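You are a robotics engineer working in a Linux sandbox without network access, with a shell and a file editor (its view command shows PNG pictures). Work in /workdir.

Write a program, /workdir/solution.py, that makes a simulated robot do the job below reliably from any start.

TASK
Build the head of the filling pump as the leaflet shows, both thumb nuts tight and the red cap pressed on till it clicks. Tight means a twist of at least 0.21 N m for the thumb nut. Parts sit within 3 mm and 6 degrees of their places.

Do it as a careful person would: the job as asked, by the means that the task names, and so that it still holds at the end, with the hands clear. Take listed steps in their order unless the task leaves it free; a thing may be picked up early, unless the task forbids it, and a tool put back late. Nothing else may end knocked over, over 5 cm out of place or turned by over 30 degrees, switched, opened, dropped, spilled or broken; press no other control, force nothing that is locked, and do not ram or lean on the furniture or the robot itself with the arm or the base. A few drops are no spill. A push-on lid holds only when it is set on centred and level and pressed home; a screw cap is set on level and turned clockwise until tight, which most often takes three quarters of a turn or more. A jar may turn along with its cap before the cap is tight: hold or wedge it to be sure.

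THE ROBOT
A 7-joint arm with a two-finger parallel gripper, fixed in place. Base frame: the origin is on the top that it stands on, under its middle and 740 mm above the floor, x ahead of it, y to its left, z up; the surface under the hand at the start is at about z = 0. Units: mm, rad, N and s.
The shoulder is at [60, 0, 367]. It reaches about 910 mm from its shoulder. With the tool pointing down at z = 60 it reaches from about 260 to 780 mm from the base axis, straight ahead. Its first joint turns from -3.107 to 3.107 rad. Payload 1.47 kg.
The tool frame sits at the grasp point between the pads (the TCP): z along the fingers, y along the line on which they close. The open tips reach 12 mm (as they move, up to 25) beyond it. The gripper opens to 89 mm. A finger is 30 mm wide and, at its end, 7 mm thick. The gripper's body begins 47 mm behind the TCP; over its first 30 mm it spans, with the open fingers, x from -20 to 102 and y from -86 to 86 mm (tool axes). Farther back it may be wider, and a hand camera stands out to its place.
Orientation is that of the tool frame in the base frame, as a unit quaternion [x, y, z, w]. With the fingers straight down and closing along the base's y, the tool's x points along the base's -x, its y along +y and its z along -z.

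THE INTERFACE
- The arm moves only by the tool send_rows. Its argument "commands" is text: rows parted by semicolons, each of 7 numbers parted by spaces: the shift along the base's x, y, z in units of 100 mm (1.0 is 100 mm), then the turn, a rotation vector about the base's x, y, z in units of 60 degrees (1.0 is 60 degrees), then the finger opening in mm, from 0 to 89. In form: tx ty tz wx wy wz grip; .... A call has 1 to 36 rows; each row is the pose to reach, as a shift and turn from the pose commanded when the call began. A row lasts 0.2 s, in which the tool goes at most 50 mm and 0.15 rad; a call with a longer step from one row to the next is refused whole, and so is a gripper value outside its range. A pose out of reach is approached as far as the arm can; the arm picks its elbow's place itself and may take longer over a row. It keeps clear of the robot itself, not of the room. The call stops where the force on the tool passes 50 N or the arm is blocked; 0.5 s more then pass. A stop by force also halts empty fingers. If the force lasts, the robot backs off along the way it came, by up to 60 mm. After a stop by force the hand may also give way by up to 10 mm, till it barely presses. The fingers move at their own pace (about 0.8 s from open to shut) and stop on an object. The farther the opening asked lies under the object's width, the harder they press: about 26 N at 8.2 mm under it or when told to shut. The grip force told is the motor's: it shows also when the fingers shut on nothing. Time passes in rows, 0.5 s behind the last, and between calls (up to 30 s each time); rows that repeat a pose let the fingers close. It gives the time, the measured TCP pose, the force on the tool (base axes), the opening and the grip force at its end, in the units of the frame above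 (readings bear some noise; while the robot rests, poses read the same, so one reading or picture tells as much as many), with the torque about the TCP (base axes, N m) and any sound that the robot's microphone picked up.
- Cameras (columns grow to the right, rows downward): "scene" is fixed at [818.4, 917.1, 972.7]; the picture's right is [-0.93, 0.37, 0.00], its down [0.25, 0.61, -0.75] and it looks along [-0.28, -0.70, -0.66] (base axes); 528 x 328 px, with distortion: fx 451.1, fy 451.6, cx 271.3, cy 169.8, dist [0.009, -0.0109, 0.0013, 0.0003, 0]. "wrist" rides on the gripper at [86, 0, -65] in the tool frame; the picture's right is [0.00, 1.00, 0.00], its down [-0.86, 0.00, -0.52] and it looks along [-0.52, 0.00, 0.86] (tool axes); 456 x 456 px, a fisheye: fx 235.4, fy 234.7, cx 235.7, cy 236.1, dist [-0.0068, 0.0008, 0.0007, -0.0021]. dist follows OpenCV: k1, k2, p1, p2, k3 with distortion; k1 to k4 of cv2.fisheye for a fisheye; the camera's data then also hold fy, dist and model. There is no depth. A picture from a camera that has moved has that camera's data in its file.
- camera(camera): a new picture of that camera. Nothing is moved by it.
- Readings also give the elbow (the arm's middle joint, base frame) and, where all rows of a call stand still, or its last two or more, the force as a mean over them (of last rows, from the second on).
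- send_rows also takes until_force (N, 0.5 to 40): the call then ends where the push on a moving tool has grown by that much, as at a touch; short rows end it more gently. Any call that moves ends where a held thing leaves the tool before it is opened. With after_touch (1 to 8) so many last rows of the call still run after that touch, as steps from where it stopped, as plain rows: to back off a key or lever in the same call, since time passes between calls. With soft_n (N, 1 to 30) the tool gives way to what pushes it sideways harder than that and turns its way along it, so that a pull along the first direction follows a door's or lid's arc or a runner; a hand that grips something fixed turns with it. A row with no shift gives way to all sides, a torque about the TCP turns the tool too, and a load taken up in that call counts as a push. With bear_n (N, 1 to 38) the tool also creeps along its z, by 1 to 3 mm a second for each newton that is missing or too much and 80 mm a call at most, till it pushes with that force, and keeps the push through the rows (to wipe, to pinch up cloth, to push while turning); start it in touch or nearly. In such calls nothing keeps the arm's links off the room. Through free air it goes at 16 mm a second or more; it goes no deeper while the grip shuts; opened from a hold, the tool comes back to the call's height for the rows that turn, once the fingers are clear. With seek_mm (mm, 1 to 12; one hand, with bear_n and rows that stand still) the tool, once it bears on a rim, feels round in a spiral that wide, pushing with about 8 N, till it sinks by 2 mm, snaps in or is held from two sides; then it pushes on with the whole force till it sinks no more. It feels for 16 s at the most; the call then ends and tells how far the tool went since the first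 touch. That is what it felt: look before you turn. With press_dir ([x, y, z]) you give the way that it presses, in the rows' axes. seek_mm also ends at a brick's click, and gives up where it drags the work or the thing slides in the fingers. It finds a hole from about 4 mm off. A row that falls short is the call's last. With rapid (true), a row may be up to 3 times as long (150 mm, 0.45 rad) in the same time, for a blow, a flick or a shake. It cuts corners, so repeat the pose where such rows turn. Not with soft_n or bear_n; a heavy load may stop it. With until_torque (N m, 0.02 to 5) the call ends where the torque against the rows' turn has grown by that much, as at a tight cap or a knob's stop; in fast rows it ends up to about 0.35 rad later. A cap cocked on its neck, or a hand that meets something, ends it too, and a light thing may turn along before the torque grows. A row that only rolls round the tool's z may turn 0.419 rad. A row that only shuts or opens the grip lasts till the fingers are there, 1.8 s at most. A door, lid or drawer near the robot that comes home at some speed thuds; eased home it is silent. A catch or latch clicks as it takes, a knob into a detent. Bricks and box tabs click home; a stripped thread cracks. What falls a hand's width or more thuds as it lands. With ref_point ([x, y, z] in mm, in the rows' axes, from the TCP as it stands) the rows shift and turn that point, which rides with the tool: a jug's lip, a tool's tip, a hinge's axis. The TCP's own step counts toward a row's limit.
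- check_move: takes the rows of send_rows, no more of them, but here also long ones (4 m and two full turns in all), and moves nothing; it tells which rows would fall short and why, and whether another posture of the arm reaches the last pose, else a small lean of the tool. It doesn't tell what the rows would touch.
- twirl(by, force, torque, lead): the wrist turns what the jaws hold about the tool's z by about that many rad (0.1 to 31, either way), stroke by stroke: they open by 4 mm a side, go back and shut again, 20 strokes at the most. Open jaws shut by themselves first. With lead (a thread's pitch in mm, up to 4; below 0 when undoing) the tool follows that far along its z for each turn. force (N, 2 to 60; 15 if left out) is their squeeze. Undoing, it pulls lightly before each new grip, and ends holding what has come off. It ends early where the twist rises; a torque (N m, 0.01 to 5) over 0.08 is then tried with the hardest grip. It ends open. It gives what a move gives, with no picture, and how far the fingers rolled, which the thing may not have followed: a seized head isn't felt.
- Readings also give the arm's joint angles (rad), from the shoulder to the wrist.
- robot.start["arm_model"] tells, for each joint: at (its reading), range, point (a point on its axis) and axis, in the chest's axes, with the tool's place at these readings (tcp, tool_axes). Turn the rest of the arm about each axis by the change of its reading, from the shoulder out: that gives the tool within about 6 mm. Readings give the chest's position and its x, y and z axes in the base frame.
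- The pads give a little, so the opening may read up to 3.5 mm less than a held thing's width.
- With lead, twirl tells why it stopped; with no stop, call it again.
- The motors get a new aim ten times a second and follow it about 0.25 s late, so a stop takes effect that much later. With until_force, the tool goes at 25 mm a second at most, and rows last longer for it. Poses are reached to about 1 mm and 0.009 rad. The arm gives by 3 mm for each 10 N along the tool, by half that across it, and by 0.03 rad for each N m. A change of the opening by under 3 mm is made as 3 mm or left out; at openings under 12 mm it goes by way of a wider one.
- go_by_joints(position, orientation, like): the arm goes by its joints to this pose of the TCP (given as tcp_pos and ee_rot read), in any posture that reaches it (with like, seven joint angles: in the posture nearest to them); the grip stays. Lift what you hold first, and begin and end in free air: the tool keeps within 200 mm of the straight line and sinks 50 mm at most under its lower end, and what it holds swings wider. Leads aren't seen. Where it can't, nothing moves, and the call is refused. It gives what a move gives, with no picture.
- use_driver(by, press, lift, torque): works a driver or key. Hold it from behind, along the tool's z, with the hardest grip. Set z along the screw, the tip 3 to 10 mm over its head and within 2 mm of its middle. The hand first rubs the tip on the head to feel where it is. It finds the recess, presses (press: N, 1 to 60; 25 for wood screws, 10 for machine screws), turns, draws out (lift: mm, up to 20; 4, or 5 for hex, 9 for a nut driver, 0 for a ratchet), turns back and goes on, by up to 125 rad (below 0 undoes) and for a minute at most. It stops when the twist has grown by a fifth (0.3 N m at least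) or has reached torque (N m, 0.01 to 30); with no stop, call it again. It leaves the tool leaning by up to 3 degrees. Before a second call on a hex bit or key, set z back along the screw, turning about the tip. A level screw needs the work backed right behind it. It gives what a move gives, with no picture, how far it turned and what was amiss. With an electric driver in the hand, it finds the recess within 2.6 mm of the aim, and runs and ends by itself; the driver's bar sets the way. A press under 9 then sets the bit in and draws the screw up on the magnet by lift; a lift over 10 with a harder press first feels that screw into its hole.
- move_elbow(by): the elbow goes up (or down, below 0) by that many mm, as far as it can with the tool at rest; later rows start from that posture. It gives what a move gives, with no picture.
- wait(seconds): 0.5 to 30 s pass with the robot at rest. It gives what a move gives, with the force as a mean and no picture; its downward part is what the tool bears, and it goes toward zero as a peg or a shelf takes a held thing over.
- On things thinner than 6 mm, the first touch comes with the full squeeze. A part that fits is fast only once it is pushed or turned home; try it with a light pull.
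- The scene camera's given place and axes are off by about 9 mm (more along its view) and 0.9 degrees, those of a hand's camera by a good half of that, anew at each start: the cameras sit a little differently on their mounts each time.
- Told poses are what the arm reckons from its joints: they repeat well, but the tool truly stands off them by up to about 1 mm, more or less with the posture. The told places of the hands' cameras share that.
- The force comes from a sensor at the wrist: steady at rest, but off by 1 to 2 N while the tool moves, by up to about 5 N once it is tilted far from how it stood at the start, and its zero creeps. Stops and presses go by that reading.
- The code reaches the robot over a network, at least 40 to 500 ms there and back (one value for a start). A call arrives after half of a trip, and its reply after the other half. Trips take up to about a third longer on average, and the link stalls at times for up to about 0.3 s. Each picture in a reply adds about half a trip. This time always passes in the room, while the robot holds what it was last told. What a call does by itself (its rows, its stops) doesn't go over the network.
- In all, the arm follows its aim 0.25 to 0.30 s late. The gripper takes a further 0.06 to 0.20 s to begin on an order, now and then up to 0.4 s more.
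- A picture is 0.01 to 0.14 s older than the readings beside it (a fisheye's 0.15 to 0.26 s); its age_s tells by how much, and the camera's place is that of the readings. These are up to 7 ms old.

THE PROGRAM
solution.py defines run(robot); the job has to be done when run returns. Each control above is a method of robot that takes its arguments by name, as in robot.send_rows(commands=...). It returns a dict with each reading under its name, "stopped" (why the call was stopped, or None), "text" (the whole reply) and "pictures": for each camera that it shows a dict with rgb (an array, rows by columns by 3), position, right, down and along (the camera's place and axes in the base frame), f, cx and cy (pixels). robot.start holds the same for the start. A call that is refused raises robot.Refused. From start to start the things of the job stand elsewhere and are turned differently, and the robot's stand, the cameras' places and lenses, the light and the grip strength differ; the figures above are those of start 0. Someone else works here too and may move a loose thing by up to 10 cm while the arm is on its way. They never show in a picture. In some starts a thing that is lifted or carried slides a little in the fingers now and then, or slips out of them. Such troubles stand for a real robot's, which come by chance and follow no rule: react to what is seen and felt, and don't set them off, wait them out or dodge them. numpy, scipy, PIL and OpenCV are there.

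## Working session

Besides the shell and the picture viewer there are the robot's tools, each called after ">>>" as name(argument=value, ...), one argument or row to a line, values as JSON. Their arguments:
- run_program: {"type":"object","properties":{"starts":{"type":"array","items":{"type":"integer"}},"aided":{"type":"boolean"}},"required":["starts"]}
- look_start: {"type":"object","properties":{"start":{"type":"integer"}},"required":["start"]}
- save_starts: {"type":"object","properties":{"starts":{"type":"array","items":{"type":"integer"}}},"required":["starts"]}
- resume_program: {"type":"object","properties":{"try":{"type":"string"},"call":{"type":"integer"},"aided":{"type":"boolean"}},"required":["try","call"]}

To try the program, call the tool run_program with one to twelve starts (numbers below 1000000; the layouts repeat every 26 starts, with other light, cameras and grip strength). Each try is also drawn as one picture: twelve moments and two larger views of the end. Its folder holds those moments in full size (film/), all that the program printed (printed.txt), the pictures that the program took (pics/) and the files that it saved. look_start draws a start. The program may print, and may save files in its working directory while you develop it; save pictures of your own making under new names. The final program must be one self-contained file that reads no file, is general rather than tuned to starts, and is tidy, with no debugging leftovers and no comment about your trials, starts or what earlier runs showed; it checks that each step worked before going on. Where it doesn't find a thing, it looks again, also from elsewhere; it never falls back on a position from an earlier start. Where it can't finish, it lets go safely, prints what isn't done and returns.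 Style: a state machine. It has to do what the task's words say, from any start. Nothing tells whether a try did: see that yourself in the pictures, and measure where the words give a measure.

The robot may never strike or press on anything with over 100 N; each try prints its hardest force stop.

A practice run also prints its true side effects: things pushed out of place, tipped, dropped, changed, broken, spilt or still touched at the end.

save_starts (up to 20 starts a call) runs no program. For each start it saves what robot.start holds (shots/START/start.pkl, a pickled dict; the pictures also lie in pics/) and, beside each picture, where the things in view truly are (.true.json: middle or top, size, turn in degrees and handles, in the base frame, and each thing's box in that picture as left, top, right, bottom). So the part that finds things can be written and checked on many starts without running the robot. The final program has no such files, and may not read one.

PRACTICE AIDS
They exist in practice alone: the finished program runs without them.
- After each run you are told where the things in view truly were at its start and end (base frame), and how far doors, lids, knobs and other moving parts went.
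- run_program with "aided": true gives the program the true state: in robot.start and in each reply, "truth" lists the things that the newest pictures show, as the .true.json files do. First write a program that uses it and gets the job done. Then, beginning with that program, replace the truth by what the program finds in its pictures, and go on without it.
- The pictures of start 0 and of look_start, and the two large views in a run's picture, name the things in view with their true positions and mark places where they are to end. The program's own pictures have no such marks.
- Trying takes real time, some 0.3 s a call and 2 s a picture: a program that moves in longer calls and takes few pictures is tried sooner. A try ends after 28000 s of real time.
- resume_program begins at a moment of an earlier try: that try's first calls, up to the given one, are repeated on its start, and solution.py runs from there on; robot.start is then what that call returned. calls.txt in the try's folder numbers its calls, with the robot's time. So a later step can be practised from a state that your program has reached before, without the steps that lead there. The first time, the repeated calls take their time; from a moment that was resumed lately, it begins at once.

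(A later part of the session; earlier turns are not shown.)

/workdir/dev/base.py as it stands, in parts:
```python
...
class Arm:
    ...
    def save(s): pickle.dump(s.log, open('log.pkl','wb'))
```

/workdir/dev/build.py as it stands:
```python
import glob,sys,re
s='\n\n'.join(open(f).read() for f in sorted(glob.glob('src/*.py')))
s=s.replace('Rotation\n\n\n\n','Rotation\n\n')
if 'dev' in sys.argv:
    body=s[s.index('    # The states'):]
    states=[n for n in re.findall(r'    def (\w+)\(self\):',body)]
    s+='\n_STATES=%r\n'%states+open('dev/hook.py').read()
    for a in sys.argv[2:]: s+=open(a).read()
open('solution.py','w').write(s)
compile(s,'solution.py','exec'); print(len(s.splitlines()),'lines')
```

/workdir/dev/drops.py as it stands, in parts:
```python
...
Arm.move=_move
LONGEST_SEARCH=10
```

>>> run_program(
  starts=[128,129,130,131,132,133,134,135,136,137,138,139],
)

```text
start 128: the program ran to its end; ended at 943 s after 389 calls; force stops 0; side effects: none; picture: runs/019_start128/film.png
truly, at the start (base frame, mm): roller pin middle [360.0, 232.0, 26.0], turned -116.0 degrees; pump roller middle [257.0, 306.0, 11.0], turned 175.0 degrees; roller pin middle [342.0, 196.0, 26.0], turned -116.0 degrees; pump roller middle [532.0, 291.0, 11.0], turned 45.0 degrees; roller pin middle [324.0, 160.0, 26.0], turned -116.0 degrees; pump roller middle [427.0, 103.0, 11.0], turned -129.0 degrees; rotor star middle [439.0, 343.0, 9.0], turned -137.0 degrees; curved track middle [177.0, -253.0, 29.0], turned -90.0 degrees; tube guide middle [188.0, 75.0, 21.0], turned -62.0 degrees; pump cover middle [412.0, -334.0, 10.0], turned -105.0 degrees; thumb nut middle [309.0, -514.0, 8.0], turned 177.0 degrees; thumb nut middle [586.0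, -426.0, 8.0], turned -44.0 degrees; shaft cap middle [337.0, -469.0, 10.0], turned 173.0 degrees
truly, at the end (base frame, mm): roller pin middle [368.0, -27.0, 97.0], turned -89.0 degrees; pump roller middle [329.0, -50.0, 97.0], turned 100.0 degrees; roller pin middle [368.0, -73.0, 97.0], turned 150.0 degrees; pump roller middle [368.0, -73.0, 97.0], turned -60.0 degrees; pump roller middle [368.0, -27.0, 97.0], turned -99.0 degrees; rotor star middle [348.0, -51.0, 117.0], turned -91.0 degrees; curved track middle [378.0, -50.0, 99.0], turned -90.0 degrees; tube guide middle [291.0, -50.0, 91.0], turned -90.0 degrees; pump cover middle [356.0, -50.0, 138.0], turned -90.0 degrees; thumb nut middle [355.0, -116.0, 142.0], turned -153.0 degrees; thumb nut middle [355.0, 16.0, 142.0], turned -26.0 degrees; shaft cap middle [355.0, -50.0, 146.0], turned -149.0 degrees; leaflet middle [647.0, 11.0, 133.0], turned -92.0 degrees; pin block middle [342.0, 196.0, 8.0], turned -116.0 degrees
The pump head is built.

start 129: the program ran to its end; ended at 935 s after 357 calls; force stops 0; side effects: none; picture: runs/019_start129/film.png
truly, at the start (base frame, mm): roller pin middle [673.0, 59.0, 26.0], turned -99.0 degrees; pump roller middle [429.0, 73.0, 11.0], turned -179.0 degrees; roller pin middle [667.0, 20.0, 26.0], turned -99.0 degrees; pump roller middle [768.0, 119.0, 11.0], turned 30.0 degrees; roller pin middle [661.0, -20.0, 26.0], turned -99.0 degrees; pump roller middle [709.0, 369.0, 11.0], turned 6.0 degrees; rotor star middle [401.0, 208.0, 9.0], turned -10.0 degrees; curved track middle [305.0, -111.0, 29.0], turned 68.0 degrees; tube guide middle [595.0, 303.0, 21.0], turned 49.0 degrees; pump cover middle [376.0, -245.0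, 10.0], turned -137.0 degrees; thumb nut middle [126.0, -342.0, 8.0], turned 86.0 degrees; thumb nut middle [169.0, -207.0, 8.0], turned -114.0 degrees; shaft cap middle [281.0, -385.0, 10.0], turned 8.0 degrees
truly, at the end (base frame, mm): pump roller middle [524.0, 3.0, 97.0], turned 75.0 degrees; pump roller middle [480.0, 14.0, 97.0], turned -30.0 degrees; pump roller middle [492.0, -28.0, 97.0], turned -129.0 degrees; rotor star middle [497.0, -10.0, 117.0], turned -15.0 degrees; curved track middle [515.0, -19.0, 99.0], turned -135.0 degrees; tube guide middle [452.0, 42.0, 91.0], turned -135.0 degrees; pump cover middle [500.0, -4.0, 138.0], turned 45.0 degrees; thumb nut middle [545.0, 43.0, 142.0], turned 132.0 degrees; thumb nut middle [452.0, -50.0, 142.0], turned 72.0 degrees; shaft cap middle [499.0, -4.0, 146.0], turned 45.0 degrees; pin block middle [667.0, 20.0, 8.0], turned -99.0 degrees; leaflet middle [695.0, -240.0, 133.0], turned -135.0 degrees
Setback: the curved track slipped out
The pump head is built.

start 130: the program ran to its end; ended at 1007 s after 364 calls; force stops 0; side effects: none; picture: runs/019_start130/film.png
truly, at the start (base frame, mm): roller pin middle [639.0, 125.0, 26.0], turned -137.0 degrees; pump roller middle [570.0, -76.0, 11.0], turned 112.0 degrees; roller pin middle [610.0, 98.0, 26.0], turned -137.0 degrees; pump roller middle [539.0, 161.0, 11.0], turned 110.0 degrees; roller pin middle [581.0, 71.0, 26.0], turned -137.0 degrees; pump roller middle [556.0, -15.0, 11.0], turned 116.0 degrees; rotor star middle [750.0, 127.0, 9.0], turned -67.0 degrees; curved track middle [104.0, -412.0, 29.0], turned 148.0 degrees; tube guide middle [546.0, 346.0, 21.0], turned -102.0 degrees; pump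 cover middle [216.0, -177.0, 10.0], turned -123.0 degrees; thumb nut middle [363.0, -271.0, 8.0], turned -100.0 degrees; thumb nut middle [461.0, -116.0, 8.0], turned 168.0 degrees; shaft cap middle [374.0, -431.0, 10.0], turned -14.0 degrees
truly, at the end (base frame, mm): pump roller middle [421.0, -29.0, 97.0], turned -14.0 degrees; pump roller middle [410.0, 15.0, 97.0], turned -130.0 degrees; pump roller middle [453.0, 4.0, 97.0], turned -167.0 degrees; rotor star middle [425.0, -10.0, 117.0], turned -15.0 degrees; curved track middle [444.0, -20.0, 99.0], turned -135.0 degrees; tube guide middle [382.0, 42.0, 91.0], turned 45.0 degrees; pump cover middle [429.0, -4.0, 138.0], turned 45.0 degrees; thumb nut middle [474.0, 43.0, 142.0], turned -85.0 degrees; thumb nut middle [381.0, -50.0, 142.0], turned 141.0 degrees; shaft cap middle [428.0, -4.0, 146.0], turned 33.0 degrees; pin block middle [610.0, 97.0, 8.0], turned -138.0 degrees; leaflet middle [709.0, -136.0, 133.0], turned -135.0 degrees
The pump head is built.

start 131: the program ran to its end; ended at 993 s after 396 calls; force stops 0; side effects: none; picture: runs/019_start131/film.png
truly, at the start (base frame, mm): roller pin middle [525.0, 98.0, 26.0], turned -165.0 degrees; pump roller middle [691.0, 171.0, 11.0], turned 49.0 degrees; roller pin middle [486.0, 87.0, 26.0], turned -165.0 degrees; pump roller middle [674.0, 19.0, 11.0], turned -67.0 degrees; roller pin middle [448.0, 77.0, 26.0], turned -165.0 degrees; pump roller middle [762.0, 38.0, 11.0], turned -67.0 degrees; rotor star middle [827.0, 84.0, 9.0], turned -151.0 degrees; curved track middle [164.0, -284.0, 29.0], turned -131.0 degrees; tube guide middle [552.0, -89.0, 21.0], turned 62.0 degrees; pump cover middle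 [266.0, -349.0, 10.0], turned -134.0 degrees; thumb nut middle [168.0, -98.0, 8.0], turned 136.0 degrees; thumb nut middle [16.0, -230.0, 8.0], turned 39.0 degrees; shaft cap middle [74.0, -420.0, 10.0], turned -114.0 degrees; leaflet middle [600.0, -308.0, 133.0], turned -137.0 degrees
truly, at the end (base frame, mm): roller pin middle [418.0, -103.0, 97.0], turned -165.0 degrees; pump roller middle [374.0, -91.0, 97.0], turned 169.0 degrees; roller pin middle [386.0, -135.0, 97.0], turned 78.0 degrees; pump roller middle [385.0, -135.0, 97.0], turned 153.0 degrees; pump roller middle [418.0, -102.0, 97.0], turned -38.0 degrees; rotor star middle [399.0, -108.0, 117.0], turned 105.0 degrees; curved track middle [409.0, -125.0, 99.0], turned -135.0 degrees; tube guide middle [347.0, -64.0, 91.0], turned -135.0 degrees; pump cover middle [393.0, -110.0, 138.0], turned -135.0 degrees; thumb nut middle [439.0, -63.0, 142.0], turned -180.0 degrees; thumb nut middle [346.0, -156.0, 142.0], turned -48.0 degrees; shaft cap middle [392.0, -110.0, 146.0], turned -53.0 degrees; leaflet middle [600.0, -308.0, 133.0], turned -137.0 degrees; pin block middle [486.0, 88.0, 8.0], turned -165.0 degrees
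Setback: the roller has gone
Setback: the cover slipped out
The pump head is built.

start 132: the program ran to its end; ended at 1399 s after 489 calls; force stops 0; side effects: none; picture: runs/019_start132/film.png
truly, at the start (base frame, mm): roller pin middle [541.0, 80.0, 26.0], turned -131.0 degrees; pump roller middle [436.0, -154.0, 11.0], turned 51.0 degrees; roller pin middle [515.0, 50.0, 26.0], turned -131.0 degrees; pump roller middle [467.0, 85.0, 11.0], turned -129.0 degrees; roller pin middle [489.0, 20.0, 26.0], turned -131.0 degrees; pump roller middle [631.0, 110.0, 11.0], turned 101.0 degrees; rotor star middle [706.0, 68.0, 9.0], turned 81.0 degrees; curved track middle [178.0, -210.0, 29.0], turned -132.0 degrees; tube guide middle [683.0, 227.0, 21.0], turned 130.0 degrees; pump cover middle [244.0, -308.0, 10.0], turned -133.0 degrees; thumb nut middle [-2.0, -161.0, 8.0], turned -142.0 degrees; thumb nut middle [362.0, -213.0, 8.0], turned -25.0 degrees; shaft cap middle [186.0, -437.0, 10.0], turned 4.0 degrees; leaflet middle [507.0, -305.0, 133.0], turned -136.0 degrees
truly, at the end (base frame, mm): roller pin middle [382.0, -67.0, 97.0], turned -120.0 degrees; pump roller middle [383.0, -67.0, 97.0], turned 120.0 degrees; roller pin middle [350.0, -100.0, 97.0], turned 105.0 degrees; pump roller middle [350.0, -100.0, 97.0], turned 140.0 degrees; pump roller middle [338.0, -55.0, 97.0], turned -139.0 degrees; rotor star middle [364.0, -73.0, 117.0], turned 105.0 degrees; curved track middle [373.0, -90.0, 99.0], turned -135.0 degrees; tube guide middle [311.0, -29.0, 91.0], turned 45.0 degrees; pump cover middle [358.0, -74.0, 138.0], turned -135.0 degrees; thumb nut middle [310.0, -121.0, 142.0], turned 84.0 degrees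; thumb nut middle [404.0, -28.0, 142.0], turned 22.0 degrees; shaft cap middle [357.0, -74.0, 146.0], turned 46.0 degrees; leaflet middle [507.0, -305.0, 133.0], turned -136.0 degrees; pin block middle [515.0, 51.0, 8.0], turned -131.0 degrees
Setback: the thumb nut slipped out
Setback: the thumb nut had to be set aside
Setback: the thumb nut slipped out
Setback: the thumb nut had to be set aside
The pump head is built.

start 133: the program ran to its end; ended at 1122 s after 438 calls; force stops 0; side effects: none; picture: runs/019_start133/film.png
truly, at the start (base frame, mm): roller pin middle [431.0, 608.0, 26.0], turned -105.0 degrees; pump roller middle [535.0, 682.0, 11.0], turned 102.0 degrees; roller pin middle [421.0, 570.0, 26.0], turned -105.0 degrees; pump roller middle [472.0, 299.0, 11.0], turned -154.0 degrees; roller pin middle [411.0, 531.0, 26.0], turned -105.0 degrees; pump roller middle [246.0, 347.0, 11.0], turned 114.0 degrees; rotor star middle [242.0, 686.0, 9.0], turned -87.0 degrees; curved track middle [168.0, 307.0, 29.0], turned -81.0 degrees; tube guide middle [460.0, 728.0, 21.0], turned -40.0 degrees; pump cover middle [550.0, 53.0, 10.0], turned -14.0 degrees; thumb nut middle [205.0, -138.0, 8.0], turned -2.0 degrees; thumb nut middle [373.0, -130.0, 8.0], turned 0.0 degrees; shaft cap middle [298.0, 53.0, 10.0], turned -160.0 degrees
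truly, at the end (base frame, mm): roller pin middle [368.0, 373.0, 97.0], turned -103.0 degrees; pump roller middle [330.0, 350.0, 97.0], turned 12.0 degrees; pump roller middle [369.0, 328.0, 97.0], turned 145.0 degrees; roller pin middle [368.0, 328.0, 97.0], turned 134.0 degrees; pump roller middle [368.0, 373.0, 97.0], turned 9.0 degrees; rotor star middle [348.0, 351.0, 117.0], turned -90.0 degrees; curved track middle [378.0, 351.0, 99.0], turned -90.0 degrees; tube guide middle [291.0, 351.0, 91.0], turned -91.0 degrees; pump cover middle [355.0, 350.0, 138.0], turned -90.0 degrees; thumb nut middle [355.0, 416.0, 142.0], turned 104.0 degrees; thumb nut middle [355.0, 284.0, 142.0], turned 47.0 degrees; shaft cap middle [355.0, 350.0, 146.0], turned -178.0 degrees; leaflet middle [633.0, 391.0, 133.0], turned -97.0 degrees; pin block middle [421.0, 571.0, 8.0], turned -105.0 degrees
The pump head is built.

start 134: the program ran to its end; ended at 971 s after 383 calls; force stops 0; side effects: none; picture: runs/019_start134/film.png
truly, at the start (base frame, mm): roller pin middle [612.0, 278.0, 26.0], turned -124.0 degrees; pump roller middle [534.0, 382.0, 11.0], turned 103.0 degrees; roller pin middle [590.0, 244.0, 26.0], turned -124.0 degrees; pump roller middle [523.0, -89.0, 11.0], turned -48.0 degrees; roller pin middle [568.0, 211.0, 26.0], turned -124.0 degrees; pump roller middle [518.0, 161.0, 11.0], turned -37.0 degrees; rotor star middle [722.0, 150.0, 9.0], turned -76.0 degrees; curved track middle [188.0, -398.0, 29.0], turned -37.0 degrees; tube guide middle [387.0, 161.0, 21.0], turned 162.0 degrees; pump cover middle [341.0, -107.0, 10.0], turned -42.0 degrees; thumb nut middle [253.0, -328.0, 8.0], turned -151.0 degrees;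 thumb nut middle [458.0, -172.0, 8.0], turned 124.0 degrees; shaft cap middle [269.0, -204.0, 10.0], turned 91.0 degrees
truly, at the end (base frame, mm): roller pin middle [489.0, 39.0, 97.0], turned -136.0 degrees; pump roller middle [445.0, 51.0, 97.0], turned -168.0 degrees; roller pin middle [457.0, 7.0, 97.0], turned 104.0 degrees; pump roller middle [457.0, 7.0, 97.0], turned -108.0 degrees; pump roller middle [489.0, 38.0, 97.0], turned -52.0 degrees; rotor star middle [462.0, 25.0, 117.0], turned -15.0 degrees; curved track middle [480.0, 16.0, 99.0], turned -135.0 degrees; tube guide middle [418.0, 78.0, 91.0], turned -135.0 degrees; pump cover middle [464.0, 31.0, 138.0], turned 45.0 degrees; thumb nut middle [510.0, 79.0, 142.0], turned -109.0 degrees; thumb nut middle [416.0, -15.0, 142.0], turned 156.0 degrees; shaft cap middle [463.0, 32.0, 146.0], turned 106.0 degrees; leaflet middle [718.0, -106.0, 133.0], turned -136.0 degrees; pin block middle [590.0, 244.0, 8.0], turned -124.0 degrees
Setback: the cover has gone
The pump head is built.

start 135: the program ran to its end; ended at 988 s after 375 calls; force stops 0; side effects: none; picture: runs/019_start135/film.png
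truly, at the start (base frame, mm): roller pin middle [611.0, 46.0, 26.0], turned -118.0 degrees; pump roller middle [316.0, -5.0, 11.0], turned 150.0 degrees; roller pin middle [592.0, 11.0, 26.0], turned -118.0 degrees; pump roller middle [424.0, 107.0, 11.0], turned -42.0 degrees; roller pin middle [573.0, -24.0, 26.0], turned -118.0 degrees; pump roller middle [526.0, 53.0, 11.0], turned 33.0 degrees; rotor star middle [759.0, 329.0, 9.0], turned 92.0 degrees; curved track middle [206.0, -141.0, 29.0], turned -171.0 degrees; tube guide middle [709.0, 187.0, 21.0], turned -26.0 degrees; pump cover middle [328.0, -290.0, 10.0], turned -152.0 degrees; thumb nut middle [23.0, -241.0, 8.0], turned -176.0 degrees; thumb nut middle [424.0, -461.0, 8.0], turned -150.0 degrees; shaft cap middle [137.0, -311.0, 10.0], turned 158.0 degrees; pin block middle [592.0, 11.0, 8.0], turned -118.0 degrees; leaflet middle [700.0, -174.0, 133.0], turned -125.0 degrees
truly, at the end (base frame, mm): roller pin middle [421.0, -99.0, 97.0], turned 146.0 degrees; pump roller middle [421.0, -100.0, 97.0], turned -90.0 degrees; roller pin middle [453.0, -67.0, 97.0], turned -105.0 degrees; pump roller middle [409.0, -56.0, 97.0], turned 32.0 degrees; pump roller middle [453.0, -67.0, 97.0], turned 47.0 degrees; rotor star middle [423.0, -69.0, 117.0], turned -136.0 degrees; curved track middle [444.0, -90.0, 99.0], turned -135.0 degrees; tube guide middle [383.0, -29.0, 91.0], turned -135.0 degrees; pump cover middle [428.0, -75.0, 138.0], turned 45.0 degrees; thumb nut middle [474.0, -27.0, 142.0], turned -12.0 degrees; thumb nut middle [381.0, -121.0, 142.0], turned -118.0 degrees; shaft cap middle [428.0, -74.0, 146.0], turned -158.0 degrees; pin block middle [592.0, 10.0, 8.0], turned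 -118.0 degrees; leaflet middle [700.0, -174.0, 133.0], turned -125.0 degrees
The pump head is built.

start 136: the program ran to its end; ended at 979 s after 363 calls; force stops 0; side effects: none; picture: runs/019_start136/film.png
truly, at the start (base frame, mm): roller pin middle [325.0, 307.0, 26.0], turned -74.0 degrees; pump roller middle [426.0, 1.0, 11.0], turned -24.0 degrees; roller pin middle [336.0, 269.0, 26.0], turned -74.0 degrees; pump roller middle [133.0, 576.0, 11.0], turned -52.0 degrees; roller pin middle [347.0, 231.0, 26.0], turned -74.0 degrees; pump roller middle [253.0, 218.0, 11.0], turned -12.0 degrees; rotor star middle [429.0, 367.0, 9.0], turned 129.0 degrees; curved track middle [186.0, -169.0, 29.0], turned -122.0 degrees; tube guide middle [117.0, 290.0, 21.0], turned -44.0 degrees; pump cover middle [376.0, -142.0, 10.0], turned 93.0 degrees; thumb nut middle [521.0, -261.0, 8.0], turned -104.0 degrees; thumb nut middle [345.0, -289.0, 8.0], turned -37.0 degrees; shaft cap middle [469.0, -342.0, 10.0], turned -87.0 degrees; leaflet middle [571.0, 62.0, 133.0], turned -92.0 degrees
truly, at the end (base frame, mm): roller pin middle [318.0, 78.0, 97.0], turned -179.0 degrees; pump roller middle [318.0, 77.0, 97.0], turned -57.0 degrees; pump roller middle [279.0, 100.0, 97.0], turned -127.0 degrees; roller pin middle [318.0, 123.0, 97.0], turned -102.0 degrees; pump roller middle [319.0, 123.0, 97.0], turned -28.0 degrees; rotor star middle [298.0, 100.0, 117.0], turned -90.0 degrees; curved track middle [328.0, 99.0, 99.0], turned -90.0 degrees; tube guide middle [240.0, 100.0, 91.0], turned -90.0 degrees; pump cover middle [306.0, 100.0, 138.0], turned -90.0 degrees; thumb nut middle [305.0, 34.0, 142.0], turned -86.0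 degrees; thumb nut middle [305.0, 166.0, 142.0], turned 10.0 degrees; shaft cap middle [305.0, 100.0, 146.0], turned -30.0 degrees; pin block middle [336.0, 269.0, 8.0], turned -74.0 degrees; leaflet middle [571.0, 62.0, 133.0], turned -92.0 degrees
The pump head is built.

start 137: the program ran to its end; ended at 1033 s after 353 calls; force stops 0; side effects: none; picture: runs/019_start137/film.png
truly, at the start (base frame, mm): roller pin middle [380.0, 398.0, 26.0], turned -83.0 degrees; pump roller middle [478.0, 278.0, 11.0], turned 84.0 degrees; roller pin middle [385.0, 358.0, 26.0], turned -83.0 degrees; pump roller middle [522.0, 467.0, 11.0], turned -67.0 degrees; roller pin middle [390.0, 318.0, 26.0], turned -83.0 degrees; pump roller middle [484.0, 172.0, 11.0], turned -37.0 degrees; rotor star middle [483.0, 362.0, 9.0], turned -34.0 degrees; curved track middle [327.0, -77.0, 29.0], turned -99.0 degrees; tube guide middle [308.0, 653.0, 21.0], turned -50.0 degrees; pump cover middle [550.0, -189.0, 10.0], turned -76.0 degrees; thumb nut middle [221.0, 183.0, 8.0], turned -165.0 degrees; thumb nut middle [464.0, 65.0, 8.0], turned -85.0 degrees; shaft cap middle [428.0, -261.0, 10.0], turned 98.0 degrees; leaflet middle [654.0, 156.0, 133.0], turned -88.0 degrees
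truly, at the end (base frame, mm): pump roller middle [368.0, 127.0, 97.0], turned -22.0 degrees; pump roller middle [329.0, 150.0, 97.0], turned 68.0 degrees; roller pin middle [368.0, 173.0, 97.0], turned -58.0 degrees; pump roller middle [368.0, 173.0, 97.0], turned 24.0 degrees; rotor star middle [358.0, 144.0, 117.0], turned 30.0 degrees; curved track middle [378.0, 150.0, 99.0], turned -90.0 degrees; tube guide middle [291.0, 150.0, 91.0], turned -89.0 degrees; pump cover middle [356.0, 150.0, 138.0], turned -90.0 degrees; thumb nut middle [355.0, 216.0, 142.0], turned 28.0 degrees; thumb nut middle [355.0, 84.0, 142.0], turned -97.0 degrees; shaft cap middle [355.0, 150.0, 146.0], turned 150.0 degrees; pin block middle [384.0, 357.0, 8.0], turned -83.0 degrees; leaflet middle [654.0, 156.0, 133.0], turned -88.0 degrees
The pump head is built.

start 138: the program ran to its end; ended at 1076 s after 409 calls; force stops 0; side effects: none; picture: runs/019_start138/film.png
truly, at the start (base frame, mm): roller pin middle [632.0, 157.0, 26.0], turned -131.0 degrees; pump roller middle [555.0, -34.0, 11.0], turned -140.0 degrees; roller pin middle [605.0, 127.0, 26.0], turned -131.0 degrees; pump roller middle [596.0, 321.0, 11.0], turned -36.0 degrees; roller pin middle [579.0, 97.0, 26.0], turned -131.0 degrees; pump roller middle [786.0, 94.0, 11.0], turned 83.0 degrees; rotor star middle [492.0, 308.0, 9.0], turned -71.0 degrees; curved track middle [155.0, -180.0, 29.0], turned -158.0 degrees; tube guide middle [690.0, 55.0, 21.0], turned 24.0 degrees; pump cover middle [349.0, -286.0, 10.0], turned -140.0 degrees; thumb nut middle [201.0, -416.0, 8.0], turned 7.0 degrees; thumb nut middle [298.0, -420.0, 8.0], turned -1.0 degrees; shaft cap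 middle [175.0, -334.0, 10.0], turned 104.0 degrees; leaflet middle [641.0, -270.0, 133.0], turned -138.0 degrees
truly, at the end (base frame, mm): pump roller middle [453.0, -67.0, 97.0], turned -156.0 degrees; pump roller middle [409.0, -55.0, 97.0], turned 86.0 degrees; pump roller middle [421.0, -100.0, 97.0], turned -37.0 degrees; rotor star middle [423.0, -69.0, 117.0], turned -135.0 degrees; curved track middle [444.0, -90.0, 99.0], turned -135.0 degrees; tube guide middle [383.0, -28.0, 91.0], turned -135.0 degrees; pump cover middle [428.0, -74.0, 138.0], turned -135.0 degrees; thumb nut middle [381.0, -121.0, 142.0], turned 36.0 degrees; thumb nut middle [474.0, -27.0, 142.0], turned 29.0 degrees; shaft cap middle [428.0, -74.0, 146.0], turned 107.0 degrees; leaflet middle [641.0, -270.0, 133.0], turned -138.0 degrees; pin block middle [604.0, 127.0, 8.0], turned -131.0 degrees
Setback: the roller has gone
Setback: the cap took a second push
The pump head is built.

start 139: the program ran to its end; ended at 1186 s after 426 calls; force stops 0; side effects: none; picture: runs/019_start139/film.png
truly, at the start (base frame, mm): roller pin middle [422.0, 223.0, 26.0], turned -73.0 degrees; pump roller middle [214.0, 149.0, 11.0], turned 95.0 degrees; roller pin middle [434.0, 184.0, 26.0], turned -73.0 degrees; pump roller middle [520.0, -121.0, 11.0], turned -90.0 degrees; roller pin middle [445.0, 146.0, 26.0], turned -73.0 degrees; pump roller middle [344.0, 131.0, 11.0], turned -63.0 degrees; rotor star middle [512.0, 364.0, 9.0], turned -27.0 degrees; curved track middle [187.0, -265.0, 29.0], turned -78.0 degrees; tube guide middle [186.0, 426.0, 21.0], turned 170.0 degrees; pump cover middle [416.0, -349.0, 10.0], turned -68.0 degrees; thumb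 nut middle [244.0, -44.0, 8.0], turned -106.0 degrees; thumb nut middle [270.0, -357.0, 8.0], turned -97.0 degrees; shaft cap middle [552.0, -377.0, 10.0], turned 152.0 degrees
truly, at the end (base frame, mm): roller pin middle [368.0, -73.0, 97.0], turned 150.0 degrees; pump roller middle [368.0, -27.0, 97.0], turned 16.0 degrees; roller pin middle [368.0, -27.0, 97.0], turned -11.0 degrees; pump roller middle [369.0, -73.0, 97.0], turned -169.0 degrees; rotor star middle [359.0, -56.0, 117.0], turned 30.0 degrees; curved track middle [378.0, -51.0, 99.0], turned -90.0 degrees; tube guide middle [290.0, -50.0, 91.0], turned -90.0 degrees; pump cover middle [356.0, -50.0, 138.0], turned -90.0 degrees; thumb nut middle [355.0, -116.0, 142.0], turned -163.0 degrees; thumb nut middle [355.0, 16.0, 142.0], turned -56.0 degrees; shaft cap middle [355.0, -50.0, 146.0], turned 168.0 degrees; leaflet middle [647.0, -66.0, 133.0], turned -90.0 degrees; pin block middle [434.0, 184.0, 8.0], turned -73.0 degrees
Setback: the thumb nut had to be set aside
Setback: the roller slipped out
Setback: the tube guide slipped out
The pump head is built.
```

```bash
cd /workdir; ls runs/019_start138; tail -22 runs/019_start138/calls.txt | cut -c1-260; python -c "
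from PIL import Image
im=Image.open('runs/019_start138/film.png'); print(im.size); im.thumbnail((1500,1500)); im.save('v/a.png')"
```

```text
calls.txt
film
film.png
pics
printed.txt
solution.py
388 1029.0 s send_rows
389 1029.2 s camera
390 1031.5 s send_rows
391 1033.0 s send_rows
392 1034.7 s send_rows
393 1039.4 s send_rows
394 1041.0 s send_rows
395 1043.0 s send_rows
396 1043.2 s camera
397 1047.4 s go_by_joints
398 1047.6 s camera
399 1053.7 s go_by_joints
400 1053.9 s camera
401 1056.1 s send_rows
402 1059.8 s go_by_joints
403 1062.6 s send_rows
404 1063.6 s send_rows
405 1064.5 s send_rows
406 1070.3 s send_rows
407 1072.5 s send_rows
408 1072.7 s camera
409 1076.2 s send_rows
(1280, 1000)
```

View /workdir/v/a.png

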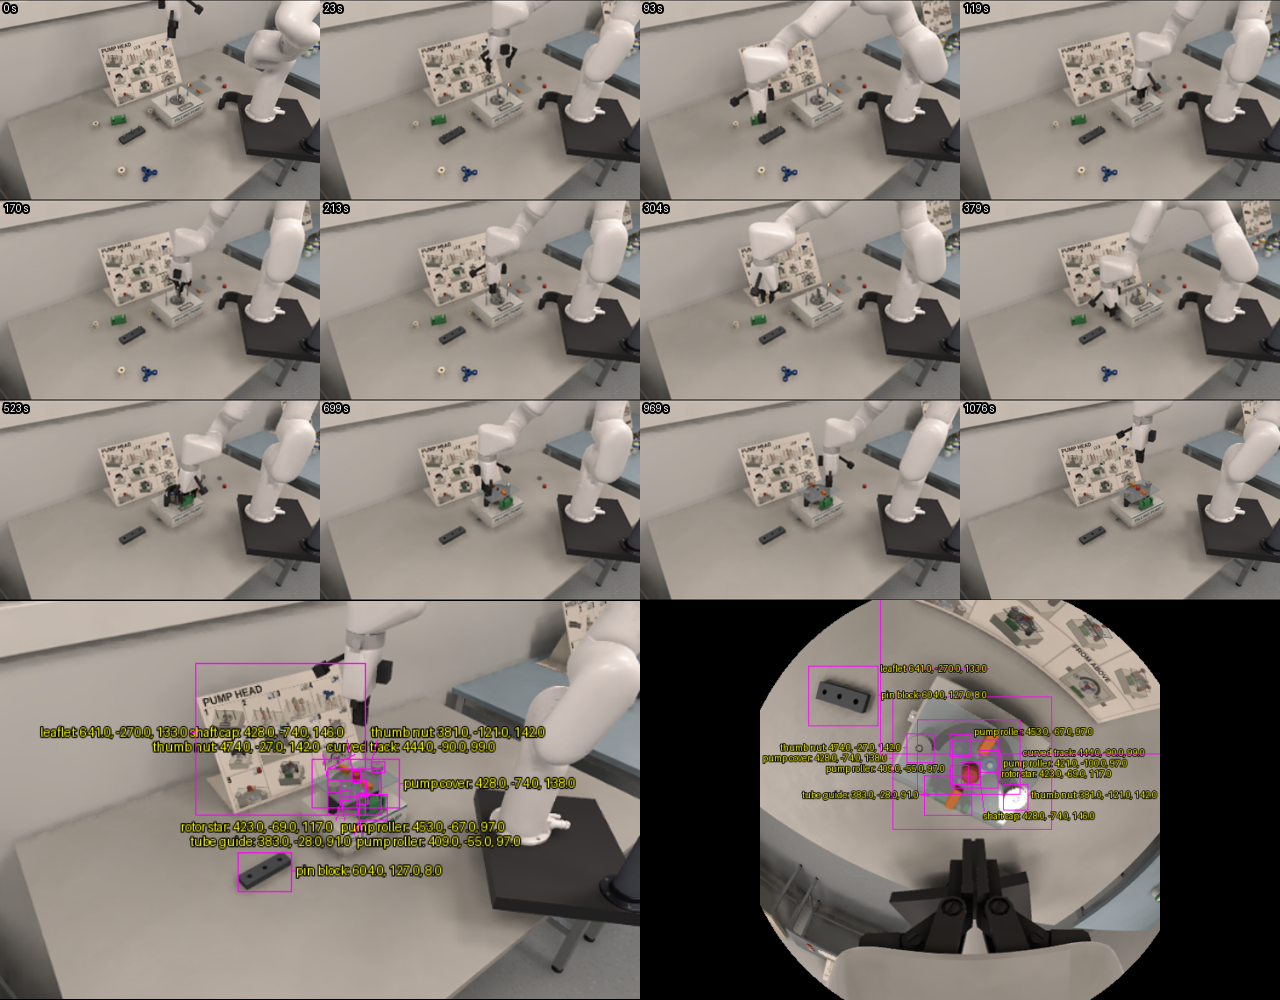

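```bash
cd /workdir && cp solution.py old/solution_019.py && sed -i 's/^LONGEST_SEARCH=10/LONGEST_SEARCH=12/' dev/drops.py && sed -i "s/_PD={.*/_PD={'roller pin':0.27,'roller':0.27,'rotor star':0.35,'curved track':0.3,'tube guide':0.35,'cover':0.3,'thumb nut':0.35,'red cap':0.5}/" dev/drops.py && python dev/build.py dev dev/drops.py
```

```text
2049 lines
```

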